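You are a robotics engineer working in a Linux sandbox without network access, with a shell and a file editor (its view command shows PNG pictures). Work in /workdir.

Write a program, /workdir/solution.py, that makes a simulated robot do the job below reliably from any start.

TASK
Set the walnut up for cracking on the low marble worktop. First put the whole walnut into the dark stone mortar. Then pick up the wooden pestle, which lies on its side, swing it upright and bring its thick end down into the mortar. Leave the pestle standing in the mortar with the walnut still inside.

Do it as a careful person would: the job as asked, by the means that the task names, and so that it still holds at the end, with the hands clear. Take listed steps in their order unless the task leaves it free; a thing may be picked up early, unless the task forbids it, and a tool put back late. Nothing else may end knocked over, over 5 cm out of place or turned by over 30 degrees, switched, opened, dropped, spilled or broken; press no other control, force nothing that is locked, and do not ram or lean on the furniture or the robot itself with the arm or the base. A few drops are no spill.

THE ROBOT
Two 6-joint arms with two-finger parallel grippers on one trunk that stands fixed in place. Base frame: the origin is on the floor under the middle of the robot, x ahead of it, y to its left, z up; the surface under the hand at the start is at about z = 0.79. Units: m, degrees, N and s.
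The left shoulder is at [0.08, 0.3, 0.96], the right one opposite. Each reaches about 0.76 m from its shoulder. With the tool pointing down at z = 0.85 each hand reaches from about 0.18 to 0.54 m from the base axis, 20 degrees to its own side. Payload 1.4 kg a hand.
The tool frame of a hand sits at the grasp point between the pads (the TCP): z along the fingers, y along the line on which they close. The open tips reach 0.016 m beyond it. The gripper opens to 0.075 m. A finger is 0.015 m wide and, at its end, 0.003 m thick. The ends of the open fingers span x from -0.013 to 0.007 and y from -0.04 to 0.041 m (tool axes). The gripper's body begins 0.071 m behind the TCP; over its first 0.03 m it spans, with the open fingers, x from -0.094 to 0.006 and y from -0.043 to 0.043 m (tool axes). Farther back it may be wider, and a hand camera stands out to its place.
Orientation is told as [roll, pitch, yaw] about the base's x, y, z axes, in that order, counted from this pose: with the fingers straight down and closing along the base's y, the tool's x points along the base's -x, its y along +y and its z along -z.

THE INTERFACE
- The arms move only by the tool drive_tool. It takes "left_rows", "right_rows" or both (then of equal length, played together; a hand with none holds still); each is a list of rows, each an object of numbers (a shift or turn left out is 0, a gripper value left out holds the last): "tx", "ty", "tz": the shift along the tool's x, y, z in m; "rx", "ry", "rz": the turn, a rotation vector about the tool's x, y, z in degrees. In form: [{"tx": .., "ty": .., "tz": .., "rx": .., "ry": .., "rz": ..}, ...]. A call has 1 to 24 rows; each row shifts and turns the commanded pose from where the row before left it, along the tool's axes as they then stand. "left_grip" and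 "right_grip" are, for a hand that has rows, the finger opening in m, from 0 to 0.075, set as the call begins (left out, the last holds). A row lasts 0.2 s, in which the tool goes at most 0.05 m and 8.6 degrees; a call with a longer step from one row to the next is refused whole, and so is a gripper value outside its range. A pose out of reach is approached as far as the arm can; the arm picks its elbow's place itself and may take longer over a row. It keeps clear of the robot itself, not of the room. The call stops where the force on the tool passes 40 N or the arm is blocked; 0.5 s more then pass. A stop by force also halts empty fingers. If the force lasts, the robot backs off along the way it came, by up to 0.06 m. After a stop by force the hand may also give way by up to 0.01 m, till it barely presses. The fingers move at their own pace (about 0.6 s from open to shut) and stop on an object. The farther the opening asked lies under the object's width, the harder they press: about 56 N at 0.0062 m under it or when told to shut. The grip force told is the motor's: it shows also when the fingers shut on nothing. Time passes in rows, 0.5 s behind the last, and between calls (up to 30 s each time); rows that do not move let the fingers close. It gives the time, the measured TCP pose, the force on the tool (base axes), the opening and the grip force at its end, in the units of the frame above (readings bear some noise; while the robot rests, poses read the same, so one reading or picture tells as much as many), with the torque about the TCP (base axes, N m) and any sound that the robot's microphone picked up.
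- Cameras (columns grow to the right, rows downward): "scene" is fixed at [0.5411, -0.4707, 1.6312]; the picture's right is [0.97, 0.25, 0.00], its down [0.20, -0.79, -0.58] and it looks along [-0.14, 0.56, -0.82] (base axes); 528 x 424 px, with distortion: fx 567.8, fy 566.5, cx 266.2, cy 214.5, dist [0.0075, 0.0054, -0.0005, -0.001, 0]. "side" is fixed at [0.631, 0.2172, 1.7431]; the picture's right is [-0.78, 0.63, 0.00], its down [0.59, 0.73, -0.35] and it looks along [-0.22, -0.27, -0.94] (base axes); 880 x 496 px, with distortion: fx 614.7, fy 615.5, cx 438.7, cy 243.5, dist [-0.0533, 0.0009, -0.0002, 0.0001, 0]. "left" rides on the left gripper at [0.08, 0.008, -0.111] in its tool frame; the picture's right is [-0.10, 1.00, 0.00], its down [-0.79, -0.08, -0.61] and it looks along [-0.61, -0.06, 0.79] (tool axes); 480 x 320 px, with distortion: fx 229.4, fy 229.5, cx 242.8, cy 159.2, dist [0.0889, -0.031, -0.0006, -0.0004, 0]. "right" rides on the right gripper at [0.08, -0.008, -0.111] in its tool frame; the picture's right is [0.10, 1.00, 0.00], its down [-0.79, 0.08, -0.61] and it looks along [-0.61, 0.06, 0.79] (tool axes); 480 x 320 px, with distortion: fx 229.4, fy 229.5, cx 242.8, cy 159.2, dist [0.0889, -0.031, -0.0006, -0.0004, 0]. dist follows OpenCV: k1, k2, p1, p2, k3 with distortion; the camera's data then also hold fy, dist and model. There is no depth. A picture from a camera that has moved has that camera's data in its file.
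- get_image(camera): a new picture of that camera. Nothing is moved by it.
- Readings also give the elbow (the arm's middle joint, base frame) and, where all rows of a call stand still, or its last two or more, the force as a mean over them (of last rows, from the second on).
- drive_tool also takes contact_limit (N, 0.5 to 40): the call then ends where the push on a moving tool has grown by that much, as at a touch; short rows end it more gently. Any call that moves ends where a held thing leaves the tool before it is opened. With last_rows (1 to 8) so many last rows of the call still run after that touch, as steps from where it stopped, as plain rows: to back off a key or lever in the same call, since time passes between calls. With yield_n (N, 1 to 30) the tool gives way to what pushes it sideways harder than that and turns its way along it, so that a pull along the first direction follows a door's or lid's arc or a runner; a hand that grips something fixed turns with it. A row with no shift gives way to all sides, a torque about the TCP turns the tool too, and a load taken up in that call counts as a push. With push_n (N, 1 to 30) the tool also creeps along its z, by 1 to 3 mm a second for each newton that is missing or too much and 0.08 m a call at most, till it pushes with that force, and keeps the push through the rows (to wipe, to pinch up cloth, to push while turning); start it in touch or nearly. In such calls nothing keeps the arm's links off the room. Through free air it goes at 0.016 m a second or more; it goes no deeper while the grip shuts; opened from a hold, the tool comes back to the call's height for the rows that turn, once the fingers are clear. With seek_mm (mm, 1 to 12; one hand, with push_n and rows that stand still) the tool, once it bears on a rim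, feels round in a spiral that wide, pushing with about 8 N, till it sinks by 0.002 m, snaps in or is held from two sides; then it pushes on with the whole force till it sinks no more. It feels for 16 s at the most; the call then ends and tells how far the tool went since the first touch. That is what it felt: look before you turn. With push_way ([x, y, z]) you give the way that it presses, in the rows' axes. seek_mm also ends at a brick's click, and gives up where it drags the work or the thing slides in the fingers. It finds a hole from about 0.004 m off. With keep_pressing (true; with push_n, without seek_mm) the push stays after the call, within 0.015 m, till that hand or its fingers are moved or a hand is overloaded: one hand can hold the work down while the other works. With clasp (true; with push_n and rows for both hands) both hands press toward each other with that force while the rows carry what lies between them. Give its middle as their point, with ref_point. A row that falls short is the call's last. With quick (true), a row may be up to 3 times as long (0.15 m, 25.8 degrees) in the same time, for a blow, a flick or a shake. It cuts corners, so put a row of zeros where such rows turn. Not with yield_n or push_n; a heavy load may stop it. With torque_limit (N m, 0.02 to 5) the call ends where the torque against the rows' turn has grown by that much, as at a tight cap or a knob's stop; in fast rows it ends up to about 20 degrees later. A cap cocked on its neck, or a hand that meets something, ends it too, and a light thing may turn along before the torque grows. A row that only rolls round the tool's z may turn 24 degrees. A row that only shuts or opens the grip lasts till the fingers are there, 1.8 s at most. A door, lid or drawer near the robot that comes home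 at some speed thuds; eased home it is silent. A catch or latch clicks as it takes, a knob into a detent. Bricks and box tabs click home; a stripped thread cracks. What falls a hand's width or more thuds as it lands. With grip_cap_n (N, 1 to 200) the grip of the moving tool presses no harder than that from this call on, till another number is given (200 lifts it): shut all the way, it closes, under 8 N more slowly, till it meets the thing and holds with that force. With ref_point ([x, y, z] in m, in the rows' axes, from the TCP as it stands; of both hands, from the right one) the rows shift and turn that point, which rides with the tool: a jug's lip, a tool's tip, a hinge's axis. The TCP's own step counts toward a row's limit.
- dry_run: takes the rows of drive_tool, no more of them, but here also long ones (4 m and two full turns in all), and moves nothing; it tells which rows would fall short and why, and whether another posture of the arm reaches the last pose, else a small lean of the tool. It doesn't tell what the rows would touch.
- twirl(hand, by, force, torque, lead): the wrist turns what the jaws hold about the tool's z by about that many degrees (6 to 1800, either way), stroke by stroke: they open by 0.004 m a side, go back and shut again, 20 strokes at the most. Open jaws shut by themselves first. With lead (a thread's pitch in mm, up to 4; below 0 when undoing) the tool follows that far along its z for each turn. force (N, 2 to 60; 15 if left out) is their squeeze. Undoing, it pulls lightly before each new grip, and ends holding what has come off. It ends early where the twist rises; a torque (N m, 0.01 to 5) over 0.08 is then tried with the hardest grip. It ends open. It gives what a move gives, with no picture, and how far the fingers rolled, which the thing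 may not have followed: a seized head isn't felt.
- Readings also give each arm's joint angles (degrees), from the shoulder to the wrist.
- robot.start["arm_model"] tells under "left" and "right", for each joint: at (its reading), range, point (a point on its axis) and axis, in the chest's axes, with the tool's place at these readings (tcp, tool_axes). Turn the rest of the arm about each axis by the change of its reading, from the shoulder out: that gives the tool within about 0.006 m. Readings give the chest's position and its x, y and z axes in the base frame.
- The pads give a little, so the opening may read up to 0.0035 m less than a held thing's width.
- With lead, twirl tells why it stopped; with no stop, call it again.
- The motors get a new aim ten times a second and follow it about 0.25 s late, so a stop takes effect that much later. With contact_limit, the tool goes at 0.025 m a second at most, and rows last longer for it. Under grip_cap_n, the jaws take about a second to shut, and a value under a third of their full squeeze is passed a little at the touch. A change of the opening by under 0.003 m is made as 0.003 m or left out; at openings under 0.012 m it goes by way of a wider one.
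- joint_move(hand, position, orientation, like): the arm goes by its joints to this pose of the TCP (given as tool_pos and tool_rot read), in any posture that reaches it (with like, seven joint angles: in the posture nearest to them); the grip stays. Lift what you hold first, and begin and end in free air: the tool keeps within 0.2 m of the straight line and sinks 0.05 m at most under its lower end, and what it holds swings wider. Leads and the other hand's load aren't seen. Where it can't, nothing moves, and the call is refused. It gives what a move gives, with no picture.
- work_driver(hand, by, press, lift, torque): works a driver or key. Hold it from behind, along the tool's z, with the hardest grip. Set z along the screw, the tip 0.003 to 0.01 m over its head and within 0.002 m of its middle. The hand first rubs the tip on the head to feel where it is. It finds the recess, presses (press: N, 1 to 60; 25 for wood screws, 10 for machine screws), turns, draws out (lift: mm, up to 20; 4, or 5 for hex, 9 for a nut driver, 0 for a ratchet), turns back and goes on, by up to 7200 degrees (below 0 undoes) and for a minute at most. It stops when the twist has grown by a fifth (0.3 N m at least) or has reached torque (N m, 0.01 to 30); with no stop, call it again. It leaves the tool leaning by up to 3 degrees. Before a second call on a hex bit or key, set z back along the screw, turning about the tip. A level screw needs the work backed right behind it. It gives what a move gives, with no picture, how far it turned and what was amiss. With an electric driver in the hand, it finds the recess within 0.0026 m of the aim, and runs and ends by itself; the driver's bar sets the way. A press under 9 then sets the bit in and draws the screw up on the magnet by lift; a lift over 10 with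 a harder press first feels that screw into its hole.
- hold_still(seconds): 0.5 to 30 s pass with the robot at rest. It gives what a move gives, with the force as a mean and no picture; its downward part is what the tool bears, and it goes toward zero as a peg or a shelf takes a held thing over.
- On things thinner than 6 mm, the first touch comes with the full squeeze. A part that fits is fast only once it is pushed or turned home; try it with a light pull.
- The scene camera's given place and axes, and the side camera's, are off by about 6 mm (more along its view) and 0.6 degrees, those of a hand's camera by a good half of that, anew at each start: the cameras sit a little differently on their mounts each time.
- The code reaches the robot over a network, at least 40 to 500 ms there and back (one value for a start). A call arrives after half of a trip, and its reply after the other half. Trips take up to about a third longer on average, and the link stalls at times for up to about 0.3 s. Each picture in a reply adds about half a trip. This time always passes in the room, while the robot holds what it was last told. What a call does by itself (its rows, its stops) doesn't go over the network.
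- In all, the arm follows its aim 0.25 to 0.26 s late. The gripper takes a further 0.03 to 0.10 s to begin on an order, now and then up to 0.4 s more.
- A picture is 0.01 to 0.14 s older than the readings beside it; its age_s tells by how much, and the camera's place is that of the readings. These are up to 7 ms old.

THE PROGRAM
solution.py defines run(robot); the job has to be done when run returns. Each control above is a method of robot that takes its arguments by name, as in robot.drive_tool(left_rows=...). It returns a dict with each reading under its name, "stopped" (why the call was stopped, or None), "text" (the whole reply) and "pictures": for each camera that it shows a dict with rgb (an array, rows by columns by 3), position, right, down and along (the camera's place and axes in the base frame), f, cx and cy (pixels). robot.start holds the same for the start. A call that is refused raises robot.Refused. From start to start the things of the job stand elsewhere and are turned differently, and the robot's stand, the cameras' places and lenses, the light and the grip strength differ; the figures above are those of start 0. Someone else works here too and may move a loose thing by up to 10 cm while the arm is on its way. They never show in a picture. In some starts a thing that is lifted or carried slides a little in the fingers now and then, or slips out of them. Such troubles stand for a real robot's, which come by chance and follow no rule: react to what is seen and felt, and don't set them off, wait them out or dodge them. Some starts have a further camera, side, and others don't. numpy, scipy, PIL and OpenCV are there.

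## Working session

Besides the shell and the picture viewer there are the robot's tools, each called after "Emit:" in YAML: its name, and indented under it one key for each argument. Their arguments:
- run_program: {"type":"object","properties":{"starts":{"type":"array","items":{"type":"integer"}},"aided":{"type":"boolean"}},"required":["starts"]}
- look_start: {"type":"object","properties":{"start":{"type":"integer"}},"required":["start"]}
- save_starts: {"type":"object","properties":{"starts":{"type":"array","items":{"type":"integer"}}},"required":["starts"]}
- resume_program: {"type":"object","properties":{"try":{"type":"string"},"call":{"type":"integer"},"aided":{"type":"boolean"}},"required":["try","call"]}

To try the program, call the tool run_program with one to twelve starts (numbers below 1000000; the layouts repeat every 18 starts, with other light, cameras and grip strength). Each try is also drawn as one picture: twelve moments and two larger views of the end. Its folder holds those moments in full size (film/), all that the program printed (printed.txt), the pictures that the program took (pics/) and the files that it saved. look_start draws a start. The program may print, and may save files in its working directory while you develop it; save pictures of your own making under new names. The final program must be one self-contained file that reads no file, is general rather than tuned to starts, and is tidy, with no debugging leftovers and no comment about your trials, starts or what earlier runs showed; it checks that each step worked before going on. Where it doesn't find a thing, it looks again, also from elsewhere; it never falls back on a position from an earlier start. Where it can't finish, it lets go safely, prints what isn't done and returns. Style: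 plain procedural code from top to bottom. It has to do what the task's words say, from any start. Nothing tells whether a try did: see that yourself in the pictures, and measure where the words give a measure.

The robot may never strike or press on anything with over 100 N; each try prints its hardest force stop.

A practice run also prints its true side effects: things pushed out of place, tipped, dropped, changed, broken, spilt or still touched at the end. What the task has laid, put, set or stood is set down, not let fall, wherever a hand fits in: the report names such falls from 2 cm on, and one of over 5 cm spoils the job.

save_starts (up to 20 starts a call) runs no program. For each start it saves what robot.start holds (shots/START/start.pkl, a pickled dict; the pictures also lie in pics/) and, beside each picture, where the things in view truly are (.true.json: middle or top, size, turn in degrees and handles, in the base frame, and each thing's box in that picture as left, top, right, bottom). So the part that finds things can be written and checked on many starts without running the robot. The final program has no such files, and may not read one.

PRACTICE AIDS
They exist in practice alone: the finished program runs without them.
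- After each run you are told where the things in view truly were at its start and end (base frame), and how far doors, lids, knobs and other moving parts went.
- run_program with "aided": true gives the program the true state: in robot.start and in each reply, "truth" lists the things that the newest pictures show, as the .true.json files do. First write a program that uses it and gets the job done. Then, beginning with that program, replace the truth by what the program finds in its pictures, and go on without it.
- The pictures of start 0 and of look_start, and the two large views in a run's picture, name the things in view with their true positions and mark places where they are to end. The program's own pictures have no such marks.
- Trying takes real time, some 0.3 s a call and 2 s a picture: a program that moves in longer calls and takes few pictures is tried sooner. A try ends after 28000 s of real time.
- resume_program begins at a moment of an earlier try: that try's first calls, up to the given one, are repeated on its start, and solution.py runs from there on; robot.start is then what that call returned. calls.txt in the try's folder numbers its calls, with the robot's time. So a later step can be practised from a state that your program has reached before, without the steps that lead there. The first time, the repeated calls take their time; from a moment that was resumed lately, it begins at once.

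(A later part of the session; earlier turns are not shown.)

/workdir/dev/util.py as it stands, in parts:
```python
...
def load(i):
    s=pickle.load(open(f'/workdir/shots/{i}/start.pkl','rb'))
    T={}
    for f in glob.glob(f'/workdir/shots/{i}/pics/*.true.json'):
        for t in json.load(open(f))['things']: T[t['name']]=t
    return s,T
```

Emit:
resume_program:
  try: "024_start474435"
  call: 17
  aided: true

```text
start 474435: the program ran to its end; ended at 24 s after 1 calls; force stops 0; side effects: walnut is still touched; picture: runs/029_start474435/film.png
truly, at the start (base frame, m): walnut middle [0.486, -0.223, 0.806], turned -131.0 degrees; stone mortar middle [0.463, -0.109, 0.848], turned 11.0 degrees; pestle middle [0.5, 0.1, 0.807], turned 0.0 degrees; curtain ring middle [0.282, -0.302, 0.7], slid to 0.0 (shut 0.0, open 0.478); curtain ring middle [0.282, 0.268, 0.7], slid to 0.0 (shut 0.0, open 0.08); curtain ring middle [0.282, -0.19, 0.7], slid to 0.0 (shut 0.0, open 0.399); curtain ring middle [0.282, -0.416, 0.7], slid to 0.0 (shut 0.0, open 0.558); pecorino piece middle [0.57, -0.5, 0.825], turned -82.0 degrees; dry bread crust middle [0.625, -0.44, 0.825], turned -98.0 degrees; wooden board middle [0.6, -0.47, 0.8], turned -90.0 degrees; curtain ring middle [0.282, 0.126, 0.7], slid to 0.0 (shut 0.0, open 0.159); dry bread crust middle [0.625, -0.5, 0.825], turned -95.0 degrees
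truly, at the end (base frame, m): walnut middle [0.487, -0.218, 0.806], turned -119.0 degrees; stone mortar middle [0.463, -0.109, 0.848], turned 11.0 degrees; pestle middle [0.5, 0.1, 0.807], turned 0.0 degrees; pecorino piece middle [0.57, -0.44, 0.825], turned -96.0 degrees; curtain ring middle [0.282, 0.268, 0.7], slid to 0.0 (shut 0.0, open 0.08); dry bread crust middle [0.625, -0.44, 0.825], turned -98.0 degrees; curtain ring middle [0.282, -0.19, 0.7], slid to 0.0 (shut 0.0, open 0.399); curtain ring middle [0.282, -0.302, 0.7], slid to 0.0 (shut 0.0, open 0.478); wooden board middle [0.6, -0.47, 0.8], turned -90.0 degrees; pecorino piece middle [0.57, -0.5, 0.825], turned -82.0 degrees; curtain ring middle [0.282, 0.126, 0.7], slid to 0.0 (shut 0.0, open 0.159); dry bread crust middle [0.625, -0.5, 0.825], turned -95.0 degrees; curtain ring middle [0.282, -0.594, 0.7], slid to 0.0 (shut 0.0, open 0.718)
truly, parts that move: curtain ring slides from 0 (shut) to 478 (open) mm: 0 at the start, 0 to 0 on the way, 0 at the end; curtain ring slides from 0 (shut) to 80 (open) mm: 0 at the start, 0 to 0 on the way, 0 at the end; curtain ring slides from 0 (shut) to 399 (open) mm: 0 at the start, 0 to 0 on the way, 0 at the end; curtain ring slides from 0 (shut) to 558 (open) mm: 0 at the start, 0 to 0 on the way, 0 at the end; curtain ring slides from 0 (shut) to 159 (open) mm: 0 at the start, 0 to 0 on the way, 0 at the end; curtain ring slides from 0 (shut) to 718 (open) mm: 0 at the start, 0 to 0 on the way, 0 at the end
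t 23.4
right_tool_pos [0.4879, -0.2407, 0.8134]
right_tool_rot [-0.2, -35.1, 100.4]
right_finger_gap 0.0243
right_gripper_force 26.7
right_joint angles [0.1, 46.9, 0.0, 78.4, 61.7, 55.5, -102.5]
right_ft_force [-2.4, -0.3, 0.8]
[{'name': 'walnut', 'centre': [0.487, -0.218, 0.806], 'size': [0.035, 0.03, 0.031], 'yaw': -119.0, 'tilt': 0, 'foot_top_z': [0.79, 0.821]}]
{'position': array([ 0.5188, -0.3671,  0.8568]), 'right': array([-0.9649, -0.2561, -0.0582]), 'down': array([-0.13  ,  0.273 ,  0.9532]), 'along': array([-0.2282,  0.9274, -0.2966])}
```

Emit:
resume_program:
  try: "024_start474435"
  call: 18
  aided: true

```text
start 474435: the program ran to its end; ended at 26 s after 1 calls; force stops 0; side effects: walnut is still touched; picture: runs/030_start474435/film.png
truly, at the start (base frame, m): walnut middle [0.486, -0.223, 0.806], turned -131.0 degrees; stone mortar middle [0.463, -0.109, 0.848], turned 11.0 degrees; pestle middle [0.5, 0.1, 0.807], turned 0.0 degrees; curtain ring middle [0.282, -0.302, 0.7], slid to 0.0 (shut 0.0, open 0.478); curtain ring middle [0.282, 0.268, 0.7], slid to 0.0 (shut 0.0, open 0.08); curtain ring middle [0.282, -0.19, 0.7], slid to 0.0 (shut 0.0, open 0.399); curtain ring middle [0.282, -0.416, 0.7], slid to 0.0 (shut 0.0, open 0.558); pecorino piece middle [0.57, -0.5, 0.825], turned -82.0 degrees; dry bread crust middle [0.625, -0.44, 0.825], turned -98.0 degrees; wooden board middle [0.6, -0.47, 0.8], turned -90.0 degrees; curtain ring middle [0.282, 0.126, 0.7], slid to 0.0 (shut 0.0, open 0.159); dry bread crust middle [0.625, -0.5, 0.825], turned -95.0 degrees
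truly, at the end (base frame, m): walnut middle [0.495, -0.218, 0.839], turned -119.0 degrees; stone mortar middle [0.463, -0.109, 0.848], turned 11.0 degrees; pestle middle [0.5, 0.1, 0.807], turned 0.0 degrees; pecorino piece middle [0.57, -0.44, 0.825], turned -96.0 degrees; curtain ring middle [0.282, 0.268, 0.7], slid to 0.0 (shut 0.0, open 0.08); dry bread crust middle [0.625, -0.44, 0.825], turned -98.0 degrees; wooden board middle [0.6, -0.47, 0.8], turned -90.0 degrees; curtain ring middle [0.282, -0.19, 0.7], slid to 0.0 (shut 0.0, open 0.399); curtain ring middle [0.282, -0.302, 0.7], slid to 0.0 (shut 0.0, open 0.478); pecorino piece middle [0.57, -0.5, 0.825], turned -82.0 degrees; curtain ring middle [0.282, 0.126, 0.7], slid to 0.0 (shut 0.0, open 0.159); dry bread crust middle [0.625, -0.5, 0.825], turned -95.0 degrees; curtain ring middle [0.282, -0.594, 0.7], slid to 0.0 (shut 0.0, open 0.718)
truly, parts that move: curtain ring slides from 0 (shut) to 478 (open) mm: 0 at the start, 0 to 0 on the way, 0 at the end; curtain ring slides from 0 (shut) to 80 (open) mm: 0 at the start, 0 to 0 on the way, 0 at the end; curtain ring slides from 0 (shut) to 399 (open) mm: 0 at the start, 0 to 0 on the way, 0 at the end; curtain ring slides from 0 (shut) to 558 (open) mm: 0 at the start, 0 to 0 on the way, 0 at the end; curtain ring slides from 0 (shut) to 159 (open) mm: 0 at the start, 0 to 0 on the way, 0 at the end; curtain ring slides from 0 (shut) to 718 (open) mm: 0 at the start, 0 to 0 on the way, 0 at the end
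t 25.1
right_tool_pos [0.4964, -0.2414, 0.8471]
right_tool_rot [-5.3, -34.4, 103.2]
right_finger_gap 0.0243
right_gripper_force 26.7
right_joint angles [-0.1, 42.0, 0.0, 78.7, 62.0, 55.3, -102.4]
right_ft_force [0.9, -0.5, -1.8]
[{'name': 'walnut', 'centre': [0.495, -0.218, 0.839], 'size': [0.035, 0.03, 0.031], 'yaw': -119.0, 'tilt': 4, 'foot_top_z': [0.822, 0.856]}]
{'position': array([ 0.5237, -0.3678,  0.8927]), 'right': array([-0.9585, -0.2533, -0.1307]), 'down': array([-0.2   ,  0.2709,  0.9416]), 'along': array([-0.2031,  0.9287, -0.3103])}
```

```bash
cd /workdir; cp dev/final_v8.py solution.py; grep -h "gap" runs/023_start522801/trace.txt | head -12 | cut -c1-220; sed -n 1,60p runs/023_start522801/trace.txt | cut -c1-200
```

```text
    c3 t6 r n7  -> [0.4393, -0.2308, 0.9603] [-0.1, -5.5, 10.7] gap 0.0750 F[-9.1, -3.2, -3.8] 
    c5 t8 r n4 {'right_grip': 0.065, 'grip_cap_n': 200} -> [0.4399, -0.2301, 0.9598] [-0.1, -5.3, 10.7] gap 0.0649 F[-4.1, -1.7, -1.8] 
    c6 t12 r n18  -> [0.4967, -0.2413, 0.9454] [-13.1, -31.8, 107.5] gap 0.0649 F[-2.2, 1.9, -1.0] 
    c9 t14 r n4  -> [0.4861, -0.24, 0.8652] [-1.2, -35.0, 101.0] gap 0.0649 F[-7.1, 1.1, -0.2] 
    c13 t16 r n4  -> [0.4862, -0.2409, 0.8382] [0.0, -35.3, 100.9] gap 0.0649 F[2.0, -0.2, 1.3] 
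    c15 t18 r n3  -> [0.4866, -0.2394, 0.8147] [0.1, -35.2, 100.4] gap 0.0649 F[-1.7, -0.7, 2.2] 
    c17 t21 r n4 {'right_grip': 0.0, 'grip_cap_n': 30} -> [0.4857, -0.2391, 0.8115] [0.3, -35.2, 99.8] gap 0.0249 F[1.7, -1.1, 1.3] 
    c18 t23 r n5  -> [0.4943, -0.2392, 0.8453] [-5.1, -34.2, 103.0] gap 0.0249 F[2.7, -0.5, -2.2] 
    c20 t28 r n23  -> [0.4448, -0.1161, 0.998] [-0.2, -11.4, 25.8] gap 0.0249 F[-9.5, -5.4, -5.6] 
    c23 t31 r n8  -> [0.447, -0.115, 0.944] [-0.3, -18.7, 25.5] gap 0.0249 F[7.5, 3.6, 1.9] 
    c27 t33 r n4  -> [0.4536, -0.1136, 0.9256] [-0.2, -20.8, 25.3] gap 0.0249 F[3.0, 2.3, 1.8] 
    c28 t35 r n6  -> [0.457, -0.1107, 0.8931] [-0.1, -20.8, 25.6] gap 0.0249 F[1.3, 1.1, 2.5] 
TRUE survey #1
scene #1 mortar [ 0.4538 -0.1099  0.85  ] [-0.  0.  1.] q 0.80 seen 1.00 fill 0.88 apart 1.00 strain 0.5 
side #1 mortar [ 0.464  -0.106   0.8494] [ 0. -0.  1.] q 0.88 seen 1.00 fill 0.92 apart 1.00 strain 0.4 
located False #1 mortar [ 0.4594 -0.1078  0.848 ] [0. 0. 1.] q 0.00 
scene #1 pestle [0.4916 0.1021 0.8064] [ 1.   -0.01 -0.03] q 0.68 seen 1.00 fill 0.74 apart 1.00 strain 0.1 
side #1 pestle [0.5017 0.1017 0.8057] [ 1.    0.01 -0.03] q 0.94 seen 1.00 fill 0.84 apart 1.00 strain 1.3 
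located False #1 pestle [0.4981 0.1019 0.8065] [ 1.    0.01 -0.03] q 0.00 
scene #1 walnut [ 0.4771 -0.2213  0.8055] [ 0.99 -0.16 -0.  ] q 1.00 seen 0.35 fill 0.80 apart 1.00 strain 0.3 
side #1 walnut [ 0.4877 -0.219   0.806 ] [0.91 0.41 0.  ] q 0.88 seen 1.00 fill 0.88 apart 0.95 strain 0.4 
located False #1 walnut [ 0.4838 -0.2199  0.8055] [0.91 0.41 0.  ] q 0.00 
  travel 1 -0.015 [0.075 0.043]
    c3 t6 r n7  -> [0.4393, -0.2308, 0.9603] [-0.1, -5.5, 10.7] gap 0.0750 F[-9.1, -3.2, -3.8] 
close #2 walnut [ 0.481  -0.2225  0.808 ] [0.93 0.37 0.02] q 0.81 seen 1.00 fill 0.91 apart 0.99 strain 0.7 
beside #2 mortar [ 0.4635 -0.1076  0.8469] [0.02 0.   1.  ] q 0.75 seen 0.72 fill 0.97 apart 0.81 strain 0.5 
    c5 t8 r n4 {'right_grip': 0.065, 'grip_cap_n': 200} -> [0.4399, -0.2301, 0.9598] [-0.1, -5.3, 10.7] gap 0.0649 F[-4.1, -1.7, -1.8] 
  travel 1 -0.021 [0.047 0.069]
    c6 t12 r n18  -> [0.4967, -0.2413, 0.9454] [-13.1, -31.8, 107.5] gap 0.0649 F[-2.2, 1.9, -1.0] 
still? scene 0.002 #4 mortar [ 0.4543 -0.1082  0.8502] [-0.  0.  1.] q 0.81 seen 0.63 fill 0.93 apart 1.00 strain 0.1 
still? side 0.001 #4 mortar [ 0.4636 -0.1059  0.8503] [ 0. -0.  1.] q 0.88 seen 1.00 fill 0.91 apart 1.00 strain 0.2 
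  travel 1 -0.009 [0.069 0.035]
    c9 t14 r n4  -> [0.4861, -0.24, 0.8652] [-1.2, -35.0, 101.0] gap 0.0649 F[-7.1, 1.1, -0.2] 
still? scene 0.001 #6 mortar [ 0.4537 -0.11    0.8511] [-0.  0.  1.] q 0.81 seen 0.78 fill 0.89 apart 1.00 strain 0.3 
still? side 0.001 #6 mortar [ 0.4637 -0.1059  0.8503] [ 0. -0.  1.] q 0.86 seen 1.00 fill 0.92 apart 1.00 strain 0.2 
follow #7 walnut [ 0.4839 -0.2317  0.8116] [0.82 0.57 0.02] q 1.00 seen 1.00 fill 0.92 apart 1.00 strain 1.0 
    c13 t16 r n4  -> [0.4862, -0.2409, 0.8382] [0.0, -35.3, 100.9] gap 0.0649 F[2.0, -0.2, 1.3] 
follow #8 walnut [ 0.4852 -0.2339  0.8116] [0.81 0.59 0.02] q 0.95 seen 1.00 fill 0.91 apart 0.86 strain 0.1 
    c15 t18 r n3  -> [0.4866, -0.2394, 0.8147] [0.1, -35.2, 100.4] gap 0.0649 F[-1.7, -0.7, 2.2] 
follow #9 walnut [ 0.4856 -0.2324  0.8095] [0.84 0.55 0.02] q 0.89 seen 1.00 fill 0.89 apart 0.76 strain 0.5 
target [ 0.4864 -0.2366  0.8139] [ 0.4866 -0.2394  0.8147]
    c17 t21 r n4 {'right_grip': 0.0, 'grip_cap_n': 30} -> [0.4857, -0.2391, 0.8115] [0.3, -35.2, 99.8] gap 0.0249 F[1.7, -1.1, 1.3] 
    c18 t23 r n5  -> [0.4943, -0.2392, 0.8453] [-5.1, -34.2, 103.0] gap 0.0249 F[2.7, -0.5, -2.2] 
held #10 walnut [ 0.4928 -0.2307  0.8439] [-0.17  0.98 -0.02] q 0.62 seen 0.40 fill 0.89 apart 0.66 strain 0.5 
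load [-0.0042 -0.      0.0054] [-0.817  0.     0.576] -> [-0.0063  0.0001  0.006 ] [-0.817  0.     0.576]
  travel 10 -0.01 [0.036 0.07 ]
    c20 t28 r n23  -> [0.4448, -0.1161, 0.998] [-0.2, -11.4, 25.8] gap 0.0249 F[-9.5, -5.4, -5.6] 
close #11 mortar [ 0.4605 -0.109   0.8469] [ 0.04 -0.01  1.  ] q 0.71 seen 0.76 fill 0.94 apart 0.89 strain 0.8 
held #12 walnut [ 0.4536 -0.1118  0.9914] [ 0.82  0.4  -0.4 ] q 0.99 seen 0.40 fill 0.91 apart 0.57 strain 0.8 
load [-0.0063  0.0001  0.006 ] [-0.817  0.     0.576] -> [-0.0083  0.0001  0.0084] [-0.817  0.     0.576]
release 0.8610328250527383 [0.864, 20.0, 0.01, 0.008, 33.0] [ 0.4599 -0.1094  0.8696]
  travel 1 -0.017 [0.079 0.043]
    c23 t31 r n8  -> [0.447, -0.115, 0.944] [-0.3, -18.7, 25.5] gap 0.0249 F[7.5, 3.6, 1.9] 
still? right 0.002 #15 mortar [ 0.4615 -0.108   0.848 ] [ 0.05 -0.01  1.  ] q 0.73 seen 0.66 fill 0.95 apart 0.98 strain 0.4 
still? scene 0.001 #15 mortar [ 0.4542 -0.1104  0.8502] [-0.  0.  1.] q 0.99 seen 0.57 fill 0.89 apart 1.00 strain 0.1 
still? side 0.005 #15 mortar [ 0.4661 -0.1103  0.8494] [ 0. -0.  1.] q 0.49 seen 0.47 fill 0.96 apart 1.00 strain 0.2 
    c27 t33 r n4  -> [0.4536, -0.1136, 0.9256] [-0.2, -20.8, 25.3] gap 0.0249 F[3.0, 2.3, 1.8] 
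    c28 t35 r n6  -> [0.457, -0.1107, 0.8931] [-0.1, -20.8, 25.6] gap 0.0249 F[1.3, 1.1, 2.5] 
    c29 t36 r n4  -> [0.4608, -0.1088, 0.8707] [-0.1, -20.4, 25.5] gap 0.0249 F[-1.2, 0.8, 2.2] 
at release
    c30 t38 r n4 {'right_grip': 0.035, 'grip_cap_n': 200} -> [0.46, -0.1091, 0.8683] [-0.1, -20.0, 25.5] gap 0.0350 F[-1.7, -0.7, 0.3] 
    c31 t41 r n10  -> [0.4462, -0.1176, 0.953] [-0.1, -18.4, 25.4] gap 0.0350 F[-0.5, -0.6, -2.4] 
  travel 2 -0.005 [0.04  0.117]
    c32 t43 r n11  -> [0.4093, -0.2996, 0.9507] [0.4, -11.7, 0.4] gap 0.0350 F[-3.0, 0.6, -0.4] 
TRUE survey #17
scene #17 mortar [ 0.454  -0.11    0.8501] [-0.  0.  1.] q 0.78 seen 1.00 fill 0.88 apart 1.00 strain 1.5 
side #17 mortar [ 0.464  -0.106   0.8494] [ 0. -0.  1.] q 0.89 seen 1.00 fill 0.91 apart 1.00 strain 0.4 
located False #17 mortar [ 0.4595 -0.1078  0.848 ] [0. 0. 1.] q 0.00 
scene #17 pestle [0.4918 0.1022 0.8063] [ 1.   -0.01 -0.03] q 0.71 seen 1.00 fill 0.75 apart 1.00 strain 0.1 
side #17 pestle [0.5012 0.1018 0.8058] [ 1.    0.01 -0.03] q 0.96 seen 1.00 fill 0.84 apart 0.99 strain 0.2 
located False #17 pestle [0.4976 0.1019 0.8065] [ 1.    0.01 -0.03] q 0.00 
inside [ 0.006 -0.003 -0.012] 0.85 0.94
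```

```bash
cd /workdir; cat dev/dbg.py | head -120; ls dev; ls runs | wc -l
```

```text
import pickle
NM={'mortar':'stone mortar','walnut':'walnut','pestle':'pestle'}
LOG=[]; CALLS=[0]; TRUTH={}; LINES=[]
def NOTE(*a): LINES.append(' '.join(str(x) for x in a).replace('np.float64',''))
def _truth(r):
    tr=r.get('truth',[]); tr=tr.get('things',[]) if isinstance(tr,dict) else tr
    for t in tr: TRUTH[t['name']]=t
def TRACE(job,hand,rows,options):
    r=job.reading; CALLS[0]+=1
    NOTE('    c%d t%.0f %s n%d %s -> %s %s gap %.4f F%s %s'%(CALLS[0],r['t'],hand[0],len(rows),{k:np.round(v,3).tolist() for k,v in options.items()} or '',r[hand+'_tool_pos'],r[hand+'_tool_rot'],r[hand+'_finger_gap'],r[hand+'_ft_force'],r['stopped'] or ''),
      *[l[:160] for l in r['text'].split('\n') if 'reach' in l or 'sound' in l or 'heard' in l or 'push' in l])
def look(job,camera):
    r=job.robot.get_image(camera=camera); CALLS[0]+=1
    _truth(r)
    LOG.append(dict(camera=camera,picture=r['pictures'][camera],reading={k:v for k,v in job.reading.items() if k not in('pictures','text')},shift=dict(job.camera_shift),truth=dict(TRUTH),things={k:(v.middle,v.axis) for k,v in job.things.items() if v is not None}))
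    return make_view(job,camera,r['pictures'][camera])
def SHOW(label,fit):
    if fit is None: NOTE(label,'none #%d'%(len(LOG)-1)); return
    t=TRUTH.get(NM[fit.name]); 
    NOTE(label,'#%d'%(len(LOG)-1),fit.name,fit.middle.round(4),fit.axis.round(2),'q %.2f seen %.2f fill %.2f apart %.2f strain %.1f'%(fit.quality,fit.seen,fit.filled,fit.apart,fit.strain) if hasattr(fit,'strain') else 'q %.2f'%fit.quality, '' if t is None else 'vs truth %s'%((fit.middle-t['centre'])*1e3).round(0))
    if LOG: LOG[-1].setdefault('fits',[]).append((fit.name,fit.middle,fit.axis))
def TELL(label):
    NOTE('TRUE',label,'#%d'%(len(LOG)-1),*['%s %s y%s t%s z%s |'%(n,t['centre'],t.get('yaw'),t.get('tilt'),t.get('foot_top_z')) for n in NM for t in [TRUTH.get(NM[n])] if t])
def SAVE():
    pickle.dump(LOG,open('log.pkl','wb')); open('trace.txt','w').write('\n'.join(LINES)+'\n')
def PEEK(job,label):
    if TRUTH: look(job,'scene'); TELL(label)
    else: NOTE(label)
def RELATE(job,expected,seen):
    m=np.r_[job.things['mortar'].middle[:2],TOP+0.058]
    if TRUTH:
        t=np.array(TRUTH['pestle']['centre'])-TRUTH['stone mortar']['centre']
        NOTE('  relative error: kin',((expected.middle-m-t)*1e3).round(),'seen',((seen.middle-m-t)*1e3).round(),'tilt kin %.1f seen %.1f true %s'%(angle_between(expected.axis,UP),angle_between(seen.axis,UP),TRUTH['pestle']['tilt']))
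    else: NOTE('  seen-kin',((seen.middle-expected.middle)*1e3).round(),'tilt kin %.1f seen %.1f'%(angle_between(expected.axis,UP),angle_between(seen.axis,UP)))
_run=run
def run(robot):
    try: _run(robot)
    finally: SAVE()
if 'noside' in FLAGS:
    def fixed_views(job): return [look(job,'scene')]
if 'drop' in FLAGS:
    _drive=drive; DROP={}
    def drive(job,hand,rows,**options):
        if not DROP:
            rng=np.random.default_rng(int(abs(job.robot.start['pictures']['scene']['position'][0])*1e5)); DROP['rng']=rng
            DROP['walnut']=int(rng.integers(1,30)) if 'dropw' in FLAGS else -1
            DROP['pestle']=int(rng.integers(1,21) if rng.random()<.3 else rng.integers(24,62)) if 'dropp' in FLAGS else -1
            NOTE('DROP plan',DROP['walnut'],DROP['pestle'])
        if hand in job.loads and not options and DROP[job.loads[hand].name]>0:
            n=job.loads[hand].name; k=DROP[n]; DROP[n]-=len(rows)
            if k<=len(rows):
                _drive(job,hand,rows[:k]); DROP[n]=-1
                for g in (0.075,0.0):
                    job.reading=job.robot.drive_tool(**{hand+'_rows':[{}]*6,hand+'_grip':g})
                NOTE('TROUBLE DROPPED',n,job.reading[hand+'_tool_pos'],job.reading[hand+'_tool_rot'],job.reading[hand+'_finger_gap'])
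                return _drive(job,hand,[{}])
        _drive(job,hand,rows,**options)
if 'awkward' in FLAGS:
    _next=next_step; AWK={}
    GOALS={(.471,-.015):(.50,-.093),(.441,-.042):(.519,-.102),(.472,-.039):(.528,.021),(.685,-.032):(.604,.02),(.469,.004):(.527,-.071),(.670,-.04):(.602,-.085)}
    def next_step(job):
        step=_next(job); m=job.things['mortar'].middle[:2]
        if 'goal' not in AWK: AWK['goal']=np.array(GOALS[min(GOALS,key=lambda k:np.linalg.norm(k-np.array(TRUTH['stone mortar']['centre'][:2])))]); AWK['n']=0
        d=np.r_[AWK['goal']-TRUTH['stone mortar']['centre'][:2],0]
        if AWK['n']<2 and np.linalg.norm(d)>.012:
            AWK['n']+=1; hand=max(HANDS,key=lambda h:plan_pinch(job,h,d)[0])
            def prelude(job):
                try: slide_mortar(job,hand,d)
                finally: job.mortar_slid=False
            NOTE('TROUBLE prelude',d.round(3)); return prelude
        AWK['n']=9
        return step
__pycache__
a.png
b.png
build.sh
bx.sh
c.png
cal.py
crop.py
dbg.py
exp1.py
exp_head.py
final.sh
final_v8.py
grip.py
kin.py
maps.py
mont.py
mort.pkl
o1.txt
o2.txt
p.png
prof.py
rep.py
s.png
stats.py
sum.sh
t10.py
t11.py
t12.py
t13.py
t14.py
t15.py
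t16.py
t17.py
t18.py
t19.py
t2.py
t20.py
t21.py
t22.py
t23.py
t24.py
t25.py
t26.py
t27.py
t28.py
t29.py
t3.py
t30.py
t31.py
t32.py
t33.py
t4.py
t5.py
t6.py
t7.py
t8.py
t9.py
tfind.py
tplan.py
tr.sh
util.py
vlog.py
132
```

```bash
cd /workdir; cat > dev/t40.py <<'E'
import glob,re,json,numpy as np
from scipy.spatial.transform import Rotation
TD=np.diag([-1.,1,-1])
def truth(k):
    for f in glob.glob('shots/%d/pics/*.true.json'%k):
        for t in (lambda j: j if isinstance(j,list) else j.get('things',j))(json.load(open(f))):
            if t['name']=='walnut': return np.array(t['centre']),t['yaw']
rows=[]
for f in sorted(glob.glob('runs/*/trace.txt')):
    n=int(f.split('start')[1].split('/')[0]); L=open(f).read().split('\n')
    fol=[]
    for i,l in enumerate(L):
        if l.startswith('follow') and 'walnut' in l: fol.append(np.array(re.search(r'walnut \[([^\]]*)\]',l)[1].split(),float))
        m=re.search(r"_grip': 0(\.0)?, 'grip_cap_n': 30.*-> (\[[^\]]*\]) (\[[^\]]*\]) gap ([\d.]+)",l)
        if m:
            if fol:
                pos=np.array(eval(m[2])); R=Rotation.from_euler('xyz',eval(m[3]),degrees=True).as_matrix()@TD
                w,yaw=truth(n%18); ray=R@np.array([-.57,0,.82])
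                rows.append((n%18,f[5:-10],np.degrees(np.arccos(-R[2,2])),float(m[4]),R.T@(w-pos),[(x-w)@ray for x in fol],np.degrees(np.arcsin(-ray[2])),abs(R[:,1]@[np.cos(np.radians(yaw)),np.sin(np.radians(yaw)),0])))
            break
for r in sorted(rows,key=lambda r:r[0]): print('%2d %-18s pitch %2.0f el %2.0f len %.2f gap %.4f true-in-tool %s seen-true along ray %s'%(r[0],r[1],r[2],r[6],r[7],r[3],(r[4]*1000).round(),(np.array(r[5])*1000).round()))
E
python3 dev/t40.py
```

```text
 0 006_start0         pitch 35 el 20 len 0.21 gap 0.0282 true-in-tool [ 0. -4.  7.] seen-true along ray [-1. -2. -2.]
 0 009_start0         pitch 35 el 20 len 0.21 gap 0.0282 true-in-tool [ 4. -3.  8.] seen-true along ray [-1. -2. -0.  2.]
 0 013_start18        pitch 35 el 20 len 0.21 gap 0.0283 true-in-tool [ 4. -0.  8.] seen-true along ray [ 0. -0.  2.]
 0 017_start120600    pitch 35 el 20 len 0.21 gap 0.0281 true-in-tool [ 5. -2.  3.] seen-true along ray [0. 1. 3. 3.]
 1 009_start1         pitch 41 el 15 len 0.04 gap 0.0293 true-in-tool [ 0. -3.  6.] seen-true along ray [-5. -4. -1. -2.]
 1 013_start19        pitch 40 el 15 len 0.22 gap 0.0281 true-in-tool [ 6. -3. -3.] seen-true along ray [-8. -2.  7.  8.]
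 1 017_start231301    pitch 41 el 15 len 0.22 gap 0.0278 true-in-tool [ 6. -1. -3.] seen-true along ray [-6.  0.  9.  9.]
 2 009_start2         pitch 30 el 25 len 0.30 gap 0.0280 true-in-tool [-3. -4. 10.] seen-true along ray [-3. -5. -5.]
 2 013_start20        pitch 30 el 26 len 0.30 gap 0.0278 true-in-tool [-2. -4.  9.] seen-true along ray [-2. -4. -4.]
 2 016_start366950    pitch 30 el 25 len 0.31 gap 0.0280 true-in-tool [-3. -5. 10.] seen-true along ray [-3. -5. -5.]
 2 017_start342002    pitch 30 el 25 len 0.30 gap 0.0278 true-in-tool [ 0. -5. 11.] seen-true along ray [-3. -4. -5.]
 2 018_start342002    pitch 30 el 25 len 0.31 gap 0.0281 true-in-tool [-1. -5. 10.] seen-true along ray [-2. -4. -3.]
 3 010_start3         pitch  0 el 55 len 0.99 gap 0.0337 true-in-tool [-5. -3. 10.] seen-true along ray [-6. -8. -8.]
 3 013_start21        pitch  0 el 55 len 0.99 gap 0.0336 true-in-tool [-4.  1. 10.] seen-true along ray [-5. -6. -6.]
 3 017_start452703    pitch  0 el 55 len 0.99 gap 0.0338 true-in-tool [-5. -3. 11.] seen-true along ray [-6. -7. -7.]
 4 006_start4         pitch 30 el 25 len 0.02 gap 0.0294 true-in-tool [ 0. -2.  5.] seen-true along ray [-4. -1.  0.]
 4 013_start22        pitch 30 el 25 len 0.24 gap 0.0281 true-in-tool [-5.  1. 11.] seen-true along ray [-5. -5. -3.]
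 4 016_start845518    pitch  0 el 55 len 0.95 gap 0.0330 true-in-tool [-3. -8. 14.] seen-true along ray [-4. -7. -8.]
 4 017_start563404    pitch  1 el 55 len 0.67 gap 0.0316 true-in-tool [-7. -3.  9.] seen-true along ray [ -5.  -9. -11.]
 4 017_start674104    pitch 31 el 25 len 0.23 gap 0.0282 true-in-tool [ 0. -2. 11.] seen-true along ray [-6. -5. -3.]
 4 018_start180004    pitch 30 el 25 len 0.23 gap 0.0283 true-in-tool [-2.  2.  6.] seen-true along ray [-6. -5. -1.  1.]
 4 018_start360004    pitch 31 el 25 len 0.24 gap 0.0278 true-in-tool [-1.  1.  8.] seen-true along ray [-7. -5. -2.]
 4 018_start563404    pitch  0 el 55 len 0.67 gap 0.0316 true-in-tool [-5. -3. 14.] seen-true along ray [ -6.  -9. -11.]
 4 018_start674104    pitch 30 el 25 len 0.23 gap 0.0280 true-in-tool [-1. -1.  6.] seen-true along ray [-6. -5. -3. -1.]
 4 019_start360004    pitch 30 el 25 len 0.23 gap 0.0283 true-in-tool [-1.  0. 10.] seen-true along ray [-7. -4. -2.]
 5 010_start5         pitch  0 el 55 len 0.08 gap 0.0292 true-in-tool [-2. -5.  8.] seen-true along ray [-3. -5. -6.]
 5 013_start23        pitch  0 el 55 len 0.08 gap 0.0293 true-in-tool [-4. -6. 10.] seen-true along ray [-2. -6. -7.]
 5 014_start40001     pitch  0 el 55 len 0.08 gap 0.0291 true-in-tool [-5. -7.  8.] seen-true along ray [-3. -5. -6.]
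 5 017_start784805    pitch  0 el 55 len 0.08 gap 0.0292 true-in-tool [-4. -7. 10.] seen-true along ray [-4. -6. -7.]
 6 010_start6         pitch 19 el 36 len 0.66 gap 0.0306 true-in-tool [-10.   1.   9.] seen-true along ray [-10.  -9.  -8.]
 6 014_start40002     pitch 19 el 36 len 0.66 gap 0.0299 true-in-tool [-12.   0.   8.] seen-true along ray [-11. -10.  -9.]
 6 017_start895506    pitch 19 el 36 len 0.66 gap 0.0299 true-in-tool [-13.   4.   6.] seen-true along ray [-10. -10.  -8.]
 7 010_start7         pitch  5 el 51 len 0.27 gap 0.0279 true-in-tool [-6. -3. 11.] seen-true along ray [-7. -8. -9.]
 7 014_start40003     pitch  5 el 50 len 0.27 gap 0.0281 true-in-tool [-5. -4.  8.] seen-true along ray [-5. -7. -7.]
 7 015_start40003     pitch  5 el 51 len 0.27 gap 0.0281 true-in-tool [-6. -3. 10.] seen-true along ray [-5. -6. -6.]
 7 016_start18205     pitch  5 el 50 len 0.27 gap 0.0278 true-in-tool [-5. -5. 13.] seen-true along ray [-6. -7. -7.]
 7 016_start481237    pitch  5 el 51 len 0.27 gap 0.0280 true-in-tool [-6. -2.  7.] seen-true along ray [-5. -6. -6.]
 7 016_start511       pitch  5 el 50 len 0.01 gap 0.0292 true-in-tool [-5. -4. 11.] seen-true along ray [-6. -7. -8.]
 7 016_start967075    pitch  5 el 50 len 0.27 gap 0.0281 true-in-tool [-6. -3.  9.] seen-true along ray [-5. -6. -6.]
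 8 010_start8         pitch  0 el 55 len 0.87 gap 0.0308 true-in-tool [-8. -2. 11.] seen-true along ray [ -7. -10. -11.]
 8 014_start40004     pitch  0 el 55 len 0.87 gap 0.0308 true-in-tool [-7. -2. 13.] seen-true along ray [ -7. -10. -10.]
 8 017_start60308     pitch  0 el 55 len 0.87 gap 0.0310 true-in-tool [-7.  2. 12.] seen-true along ray [ -8. -10. -10.]
 8 022_start8         pitch  1 el 56 len 0.87 gap 0.0308 true-in-tool [-9. -2. 12.] seen-true along ray [ -8. -10. -11.]
 9 010_start9         pitch 35 el 20 len 0.59 gap 0.0291 true-in-tool [-9. -2. 16.] seen-true along ray [-11. -12. -10.]
 9 014_start40005     pitch 35 el 20 len 0.78 gap 0.0306 true-in-tool [-10.  -6.  14.] seen-true along ray [-10. -12.  -9.]
 9 015_start40005     pitch 36 el 20 len 0.78 gap 0.0313 true-in-tool [-9. -5. 13.] seen-true along ray [-10. -11.  -9.]
 9 016_start274113    pitch 40 el 15 len 0.60 gap 0.0310 true-in-tool [-6. -3.  6.] seen-true along ray [-9. -9. -4. -2.]
 9 023_start522801    pitch 35 el 20 len 0.78 gap 0.0249 true-in-tool [-10.  -3.  14.] seen-true along ray [-10. -12. -10.]
10 011_start10        pitch 10 el 45 len 1.00 gap 0.0343 true-in-tool [-5.  2.  7.] seen-true along ray [-6. -4. -5. -4.]
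10 012_start28        pitch 10 el 45 len 1.00 gap 0.0340 true-in-tool [-2.  1.  8.] seen-true along ray [-6. -6. -5.]
10 014_start40006     pitch  4 el 51 len 1.00 gap 0.0340 true-in-tool [-5.  6.  8.] seen-true along ray [-6. -6. -5.]
10 017_start171010    pitch 10 el 45 len 1.00 gap 0.0339 true-in-tool [-5.  6.  9.] seen-true along ray [-6. -6. -5.]
11 011_start11        pitch 25 el 30 len 0.39 gap 0.0278 true-in-tool [-6. -1.  8.] seen-true along ray [-6. -5. -4.]
11 012_start29        pitch 26 el 30 len 0.39 gap 0.0277 true-in-tool [-3. -1.  7.] seen-true along ray [-7. -7. -5.]
11 014_start40007     pitch 26 el 30 len 0.39 gap 0.0279 true-in-tool [-2. -2.  6.] seen-true along ray [-6. -6. -4. -3.]
11 017_start281711    pitch 25 el 30 len 0.39 gap 0.0278 true-in-tool [-7.  1.  4.] seen-true along ray [-7. -6. -4. -4.]
11 018_start540011    pitch 25 el 31 len 0.39 gap 0.0277 true-in-tool [-9. -3.  3.] seen-true along ray [-7. -6. -5.]
12 011_start12        pitch 26 el 30 len 1.00 gap 0.0340 true-in-tool [-2. -1.  6.] seen-true along ray [-5. -3. -1.]
12 014_start40008     pitch 25 el 30 len 1.00 gap 0.0339 true-in-tool [-3. -1.  8.] seen-true along ray [-7. -5. -4.]
12 015_start40008     pitch 25 el 30 len 1.00 gap 0.0339 true-in-tool [-6. -1.  6.] seen-true along ray [-7. -5. -3.]
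12 016_start590664    pitch 26 el 29 len 1.00 gap 0.0340 true-in-tool [ 0. -0.  8.] seen-true along ray [-5. -4. -2.]
12 018_start720012    pitch 25 el 31 len 1.00 gap 0.0340 true-in-tool [-7. -1.  5.] seen-true along ray [-6. -5. -4.]
12 019_start590664    pitch 26 el 29 len 1.00 gap 0.0340 true-in-tool [-3. -2.  5.] seen-true along ray [-5. -4. -2.]
12 019_start720012    pitch 25 el 30 len 1.00 gap 0.0340 true-in-tool [-7. -1.  3.] seen-true along ray [-6. -5. -3.]
13 011_start13        pitch  0 el 55 len 0.84 gap 0.0310 true-in-tool [-9. -4. 11.] seen-true along ray [ -7. -10. -10.]
13 015_start40009     pitch  0 el 55 len 0.83 gap 0.0310 true-in-tool [-8. -4. 10.] seen-true along ray [ -7.  -9. -10.]
13 016_start702391    pitch  0 el 55 len 0.84 gap 0.0308 true-in-tool [-7. -4. 14.] seen-true along ray [ -7.  -9. -10.]
14 011_start14        pitch  0 el 55 len 0.44 gap 0.0275 true-in-tool [-12.  -3.  11.] seen-true along ray [ -9. -10. -11.]
14 015_start40010     pitch  0 el 55 len 0.43 gap 0.0281 true-in-tool [-11.  -3.   9.] seen-true along ray [ -8.  -9. -10.]
14 017_start392414    pitch  0 el 55 len 0.44 gap 0.0281 true-in-tool [-11.  -1.   9.] seen-true along ray [ -8.  -9. -10.]
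14 018_start392414    pitch  1 el 56 len 0.44 gap 0.0277 true-in-tool [-13.  -4.   5.] seen-true along ray [ -7.  -9. -10.]
15 011_start15        pitch  5 el 51 len 0.59 gap 0.0302 true-in-tool [-8. -1.  7.] seen-true along ray [-8. -8. -9.]
15 015_start40011     pitch  5 el 50 len 0.37 gap 0.0276 true-in-tool [-6. -0. 15.] seen-true along ray [-10. -10. -10.]
15 016_start93417     pitch  5 el 50 len 0.59 gap 0.0302 true-in-tool [-5. -1. 13.] seen-true along ray [ -8.  -9. -10.]
16 011_start16        pitch  0 el 55 len 0.94 gap 0.0309 true-in-tool [-5.  2. 10.] seen-true along ray [-5. -6. -5.]
16 015_start40012     pitch  0 el 55 len 0.95 gap 0.0312 true-in-tool [-3.  2. 10.] seen-true along ray [-5. -6. -6.]
16 016_start152008    pitch  5 el 50 len 0.95 gap 0.0310 true-in-tool [-4.  3. 10.] seen-true along ray [-5. -6. -5.]
16 016_start7342      pitch  5 el 50 len 0.94 gap 0.0317 true-in-tool [-3.  1. 12.] seen-true along ray [-6. -7. -6.]
17 011_start17        pitch 25 el 30 len 0.81 gap 0.0319 true-in-tool [-2. -1. 13.] seen-true along ray [-4. -8. -8. -9.]
17 012_start35        pitch 25 el 30 len 0.82 gap 0.0322 true-in-tool [-2.  1. 11.] seen-true along ray [-2. -6. -7.]
17 015_start40013     pitch 25 el 31 len 0.81 gap 0.0319 true-in-tool [-2.  1. 14.] seen-true along ray [ -6.  -9. -10.]
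17 023_start17        pitch 25 el 30 len 0.81 gap 0.0321 true-in-tool [ 3. -3. 19.] seen-true along ray [-5. -8. -8.]
17 023_start172187    pitch 25 el 30 len 0.82 gap 0.0320 true-in-tool [ 2. -5. 15.] seen-true along ray [-4. -7. -7. -7.]
17 023_start35        pitch 30 el 25 len 0.94 gap 0.0314 true-in-tool [ 3.  1. 11.] seen-true along ray [-1. -3. -3.]
```

```bash
cd /workdir; cat dev/vlog.py; cat dev/util.py | head -40; cat > dev/t41.py <<'E'
import glob,re,json,pickle,numpy as np
from scipy.spatial.transform import Rotation
TD=np.diag([-1.,1,-1])
out=[]
for f in sorted(glob.glob('runs/*/trace.txt')):
    n=int(f.split('start')[1].split('/')[0]); L=open(f).read().split('\n')
    if int(f[5:8])<10: continue
    fol=[]
    for l in L:
        if l.startswith('follow') and 'walnut' in l: fol.append((int(l.split('#')[1].split()[0]),np.array(re.search(r'walnut \[([^\]]*)\]',l)[1].split(),float)))
        m=re.search(r"_grip': 0(\.0)?, 'grip_cap_n': 30.*-> (\[[^\]]*\]) (\[[^\]]*\]) gap ([\d.]+)",l)
        if m: break
    if len(fol)<3 or not m: continue
    LOG=pickle.load(open(f.replace('trace.txt','log.pkl'),'rb'))
    A=np.zeros((3,3)); b=np.zeros(3); eyes=[]
    for k,p in fol:
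        e=LOG[k]; h=e['camera']; R=Rotation.from_euler('xyz',e['reading'][h+'_tool_rot'],degrees=True).as_matrix()@TD
        p=[x for x in e['fits'] if x[0]=='walnut'][-1][1]
        eye=np.array(e['picture']['position'])+R@e['shift'][h]; d=(p-eye)/np.linalg.norm(p-eye)
        P=np.eye(3)-np.outer(d,d); A+=P; b+=P@eye; eyes.append((eye,d,np.linalg.norm(p-eye)))
    x=np.linalg.solve(A,b)
    par=np.degrees(np.arccos(eyes[0][1]@eyes[-1][1]))
    out.append((n%18,f[5:-10],np.degrees(np.arccos(-R[2,2])),par,float(m[4]),[round(1000*((x-e)@d-r),1) for e,d,r in eyes],eyes[-1][2]))
for r in sorted(out,key=lambda r:r[2]): print('%2d %-18s pitch %2.0f parallax %4.1f gap %.4f tri-size %s dist %.3f'%(r[0],r[1],r[2],r[3],r[4],np.array(r[5]),r[6]))
E
python3 dev/t41.py
```

```text
import sys,pickle; sys.path.insert(0,'dev')
from tfind import *
def views(run):
    log=pickle.load(open(run+'/log.pkl','rb')); s,_=load(0); out=[]
    for e in log:
        job=mkjob(s); job.reading=e['reading']; job.camera_shift=e['shift']; job.things={k:thing_at(k,*v) for k,v in e['things'].items()}
        out.append((e,job))
    return out
if __name__=='__main__':
    ims=[]
    for a in sys.argv[1:]:
        run,ks=a.split(':'); V=views('runs/'+run)
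        for k in (eval(ks+',') if ks else range(len(V))):
            e,job=V[k]; v=make_view(job,e['camera'],e['picture']); fits=[thing_at(*f) for f in e.get('fits',[])]
            im=draw(v,fits,None if e['camera'] in HANDS else np.array(job.things['mortar'].middle)+[0,0,.06] if 'mortar' in job.things else None,half=110,size=400)[:400]
            if e['camera'] not in HANDS: im=im[50:317] if im.shape[0]==400 else im[:267]
            cv2.putText(im,'%s #%d %s'%(run,k,e['camera']),(3,14),0,.45,(0,255,255)); ims.append(im)
    cv2.imwrite('dev/a.png',mont(ims,4))
import json,glob,pickle,numpy as np,cv2
def load(i):
    s=pickle.load(open(f'/workdir/shots/{i}/start.pkl','rb'))
    T={}
    for f in glob.glob(f'/workdir/shots/{i}/pics/*.true.json'):
        for t in json.load(open(f))['things']: T[t['name']]=t
    return s,T
 5 017_start784805    pitch  0 parallax 10.1 gap 0.0292 tri-size [26.5 28.3 29.5] dist 0.139
 5 010_start5         pitch  0 parallax 10.2 gap 0.0292 tri-size [29.6 31.6 32.5] dist 0.139
13 011_start13        pitch  0 parallax  9.9 gap 0.0310 tri-size [10.2 13.  13. ] dist 0.149
16 011_start16        pitch  0 parallax  8.7 gap 0.0309 tri-size [3.9 4.2 4.1] dist 0.137
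16 015_start40012     pitch  0 parallax  9.1 gap 0.0312 tri-size [2.5 3.6 3.1] dist 0.150
 3 010_start3         pitch  0 parallax  9.6 gap 0.0337 tri-size [2.6 4.1 4. ] dist 0.141
 8 010_start8         pitch  0 parallax 10.3 gap 0.0308 tri-size [ 6.5  9.4 10.1] dist 0.146
14 011_start14        pitch  0 parallax  8.4 gap 0.0275 tri-size [11.8 13.  14.2] dist 0.145
14 018_start392414    pitch  0 parallax  9.2 gap 0.0277 tri-size [13.  14.6 15.3] dist 0.138
 4 016_start845518    pitch  0 parallax 10.0 gap 0.0330 tri-size [14.6 17.4 18.1] dist 0.142
 8 017_start60308     pitch  0 parallax  9.6 gap 0.0310 tri-size [ 7.8  9.8 10.2] dist 0.136
 3 013_start21        pitch  0 parallax  9.3 gap 0.0336 tri-size [3.9 5.2 4.7] dist 0.140
13 015_start40009     pitch  0 parallax 10.2 gap 0.0310 tri-size [10.2 12.5 13.1] dist 0.141
 3 017_start452703    pitch  0 parallax  7.9 gap 0.0338 tri-size [2.1 3.  2.9] dist 0.144
14 017_start392414    pitch  0 parallax  8.7 gap 0.0281 tri-size [14.6 16.2 16.5] dist 0.139
 8 022_start8         pitch  0 parallax  9.1 gap 0.0308 tri-size [ 8.3 10.7 11.8] dist 0.147
 8 014_start40004     pitch  0 parallax 10.0 gap 0.0308 tri-size [ 7.6 10.1 10.4] dist 0.134
13 016_start702391    pitch  0 parallax  8.9 gap 0.0308 tri-size [ 9.4 11.5 11.7] dist 0.143
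 5 014_start40001     pitch  0 parallax 11.2 gap 0.0291 tri-size [26.9 28.7 29.6] dist 0.142
14 015_start40010     pitch  0 parallax  8.5 gap 0.0281 tri-size [16.2 17.8 18.5] dist 0.140
 5 013_start23        pitch  0 parallax 10.6 gap 0.0293 tri-size [27.2 29.9 30.8] dist 0.142
 4 017_start563404    pitch  0 parallax 11.1 gap 0.0316 tri-size [12.2 15.6 17.4] dist 0.133
 4 018_start563404    pitch  1 parallax 10.0 gap 0.0316 tri-size [10.6 14.3 15.9] dist 0.136
 7 015_start40003     pitch  5 parallax 10.9 gap 0.0281 tri-size [8.3 9.4 9.4] dist 0.138
 7 016_start481237    pitch  5 parallax 11.3 gap 0.0280 tri-size [6.5 7.5 7.4] dist 0.134
10 014_start40006     pitch  5 parallax  8.9 gap 0.0340 tri-size [-5.4 -4.9 -5.9] dist 0.147
16 016_start152008    pitch  5 parallax 11.2 gap 0.0310 tri-size [4.3 4.7 4.1] dist 0.136
16 016_start7342      pitch  5 parallax  8.9 gap 0.0317 tri-size [3.4 4.2 3.9] dist 0.142
 7 016_start18205     pitch  5 parallax  8.6 gap 0.0278 tri-size [6.6 7.8 7.8] dist 0.140
 7 014_start40003     pitch  5 parallax  9.1 gap 0.0281 tri-size [7.9 9.2 8.9] dist 0.138
15 011_start15        pitch  5 parallax  7.9 gap 0.0302 tri-size [-1.3 -1.  -0.8] dist 0.139
 7 016_start511       pitch  5 parallax 10.4 gap 0.0292 tri-size [7.5 8.7 8.9] dist 0.138
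 7 016_start967075    pitch  5 parallax  9.4 gap 0.0281 tri-size [7.4 8.5 8.4] dist 0.144
 7 010_start7         pitch  5 parallax  9.8 gap 0.0279 tri-size [5.6 7.1 7.3] dist 0.142
15 015_start40011     pitch  5 parallax  7.0 gap 0.0276 tri-size [-7.  -6.7 -7. ] dist 0.138
15 016_start93417     pitch  6 parallax  7.7 gap 0.0302 tri-size [-1.  -0.1  0.2] dist 0.145
10 012_start28        pitch 10 parallax  8.6 gap 0.0340 tri-size [-3.6 -4.  -4.9] dist 0.141
10 011_start10        pitch 10 parallax  9.0 gap 0.0343 tri-size [-3.2 -4.9 -4.5 -5.1] dist 0.146
10 017_start171010    pitch 11 parallax  9.1 gap 0.0339 tri-size [-0.4 -0.8 -1.9] dist 0.143
 6 014_start40002     pitch 19 parallax 11.0 gap 0.0299 tri-size [3.7 3.2 1.9] dist 0.144
 6 017_start895506    pitch 20 parallax 12.1 gap 0.0299 tri-size [6.  5.2 3.4] dist 0.143
 6 010_start6         pitch 20 parallax 10.8 gap 0.0306 tri-size [4.6 4.  2.3] dist 0.147
12 015_start40008     pitch 25 parallax 13.2 gap 0.0339 tri-size [ 1.9  0.6 -1.3] dist 0.141
17 015_start40013     pitch 25 parallax 13.8 gap 0.0319 tri-size [13.9 16.5 17.9] dist 0.141
12 019_start720012    pitch 25 parallax 12.3 gap 0.0340 tri-size [3.9 3.1 1.3] dist 0.139
17 011_start17        pitch 25 parallax 14.7 gap 0.0319 tri-size [12.5 15.6 16.2 16.2] dist 0.139
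12 016_start590664    pitch 25 parallax 10.2 gap 0.0340 tri-size [-0.6 -1.8 -3.2] dist 0.145
17 012_start35        pitch 25 parallax 12.7 gap 0.0322 tri-size [11.2 14.8 15.6] dist 0.149
12 019_start590664    pitch 25 parallax 10.5 gap 0.0340 tri-size [ 0.  -1.2 -2.5] dist 0.146
11 018_start540011    pitch 25 parallax 11.5 gap 0.0277 tri-size [2.5 2.1 1. ] dist 0.145
12 011_start12        pitch 25 parallax 12.0 gap 0.0340 tri-size [-0.5 -2.1 -4.1] dist 0.142
12 018_start720012    pitch 25 parallax 11.1 gap 0.0340 tri-size [5.3 4.2 2.8] dist 0.139
11 017_start281711    pitch 25 parallax 12.4 gap 0.0278 tri-size [ 2.7  1.5 -0.2 -0.8] dist 0.146
11 014_start40007     pitch 25 parallax 13.2 gap 0.0279 tri-size [3.5 3.5 1.6 0.8] dist 0.140
17 023_start17        pitch 25 parallax 11.2 gap 0.0321 tri-size [ 8.8 11.5 11.6] dist 0.141
11 011_start11        pitch 25 parallax 11.7 gap 0.0278 tri-size [3.6 2.9 1.7] dist 0.136
12 014_start40008     pitch 25 parallax 10.8 gap 0.0339 tri-size [ 2.8  1.2 -0.2] dist 0.142
11 012_start29        pitch 26 parallax 10.8 gap 0.0277 tri-size [ 1.7  0.8 -0.8] dist 0.140
17 023_start172187    pitch 26 parallax 11.3 gap 0.0320 tri-size [ 9.1 11.3 11.4 11.4] dist 0.138
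 4 013_start22        pitch 30 parallax 12.6 gap 0.0281 tri-size [2.6 3.2 0.8] dist 0.152
 2 018_start342002    pitch 30 parallax 13.7 gap 0.0281 tri-size [7.3 9.5 9. ] dist 0.146
 4 018_start180004    pitch 30 parallax 13.9 gap 0.0283 tri-size [ 1.  -0.3 -3.6 -5.6] dist 0.142
 2 016_start366950    pitch 30 parallax 13.5 gap 0.0280 tri-size [10.4 12.  12.3] dist 0.141
17 023_start35        pitch 30 parallax 12.0 gap 0.0314 tri-size [5.1 6.8 7. ] dist 0.150
 2 013_start20        pitch 30 parallax 14.4 gap 0.0278 tri-size [ 8.7  9.9 10.7] dist 0.135
 4 019_start360004    pitch 30 parallax 13.1 gap 0.0283 tri-size [-1.  -3.2 -5.9] dist 0.144
 2 017_start342002    pitch 30 parallax 11.4 gap 0.0278 tri-size [10.4 11.9 12.2] dist 0.146
 4 018_start674104    pitch 30 parallax 12.7 gap 0.0280 tri-size [ 1.8  0.8 -1.8 -4. ] dist 0.141
 4 018_start360004    pitch 31 parallax 13.3 gap 0.0278 tri-size [-3.5 -5.4 -8.6] dist 0.142
 4 017_start674104    pitch 31 parallax 11.9 gap 0.0282 tri-size [ 2.   1.3 -0.7] dist 0.143
 0 013_start18        pitch 35 parallax 12.9 gap 0.0283 tri-size [7.6 7.8 6.2] dist 0.142
 0 017_start120600    pitch 35 parallax 13.9 gap 0.0281 tri-size [4.1 3.4 1.5 1.9] dist 0.149
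 9 010_start9         pitch 35 parallax 14.1 gap 0.0291 tri-size [8.2 9.  7. ] dist 0.147
 9 014_start40005     pitch 35 parallax 15.2 gap 0.0306 tri-size [ 9.4 10.8  8.3] dist 0.146
 9 023_start522801    pitch 35 parallax 15.0 gap 0.0249 tri-size [ 9.2 11.2  9.2] dist 0.148
 9 015_start40005     pitch 35 parallax 15.4 gap 0.0313 tri-size [8.9 9.5 7.4] dist 0.146
 9 016_start274113    pitch 40 parallax 16.5 gap 0.0310 tri-size [10.5 10.5  5.5  3.8] dist 0.144
 1 013_start19        pitch 40 parallax 16.6 gap 0.0281 tri-size [  2.8  -2.7 -12.1 -13.2] dist 0.139
 1 017_start231301    pitch 40 parallax 15.7 gap 0.0278 tri-size [  3.8  -2.9 -11.6 -12.1] dist 0.140
```

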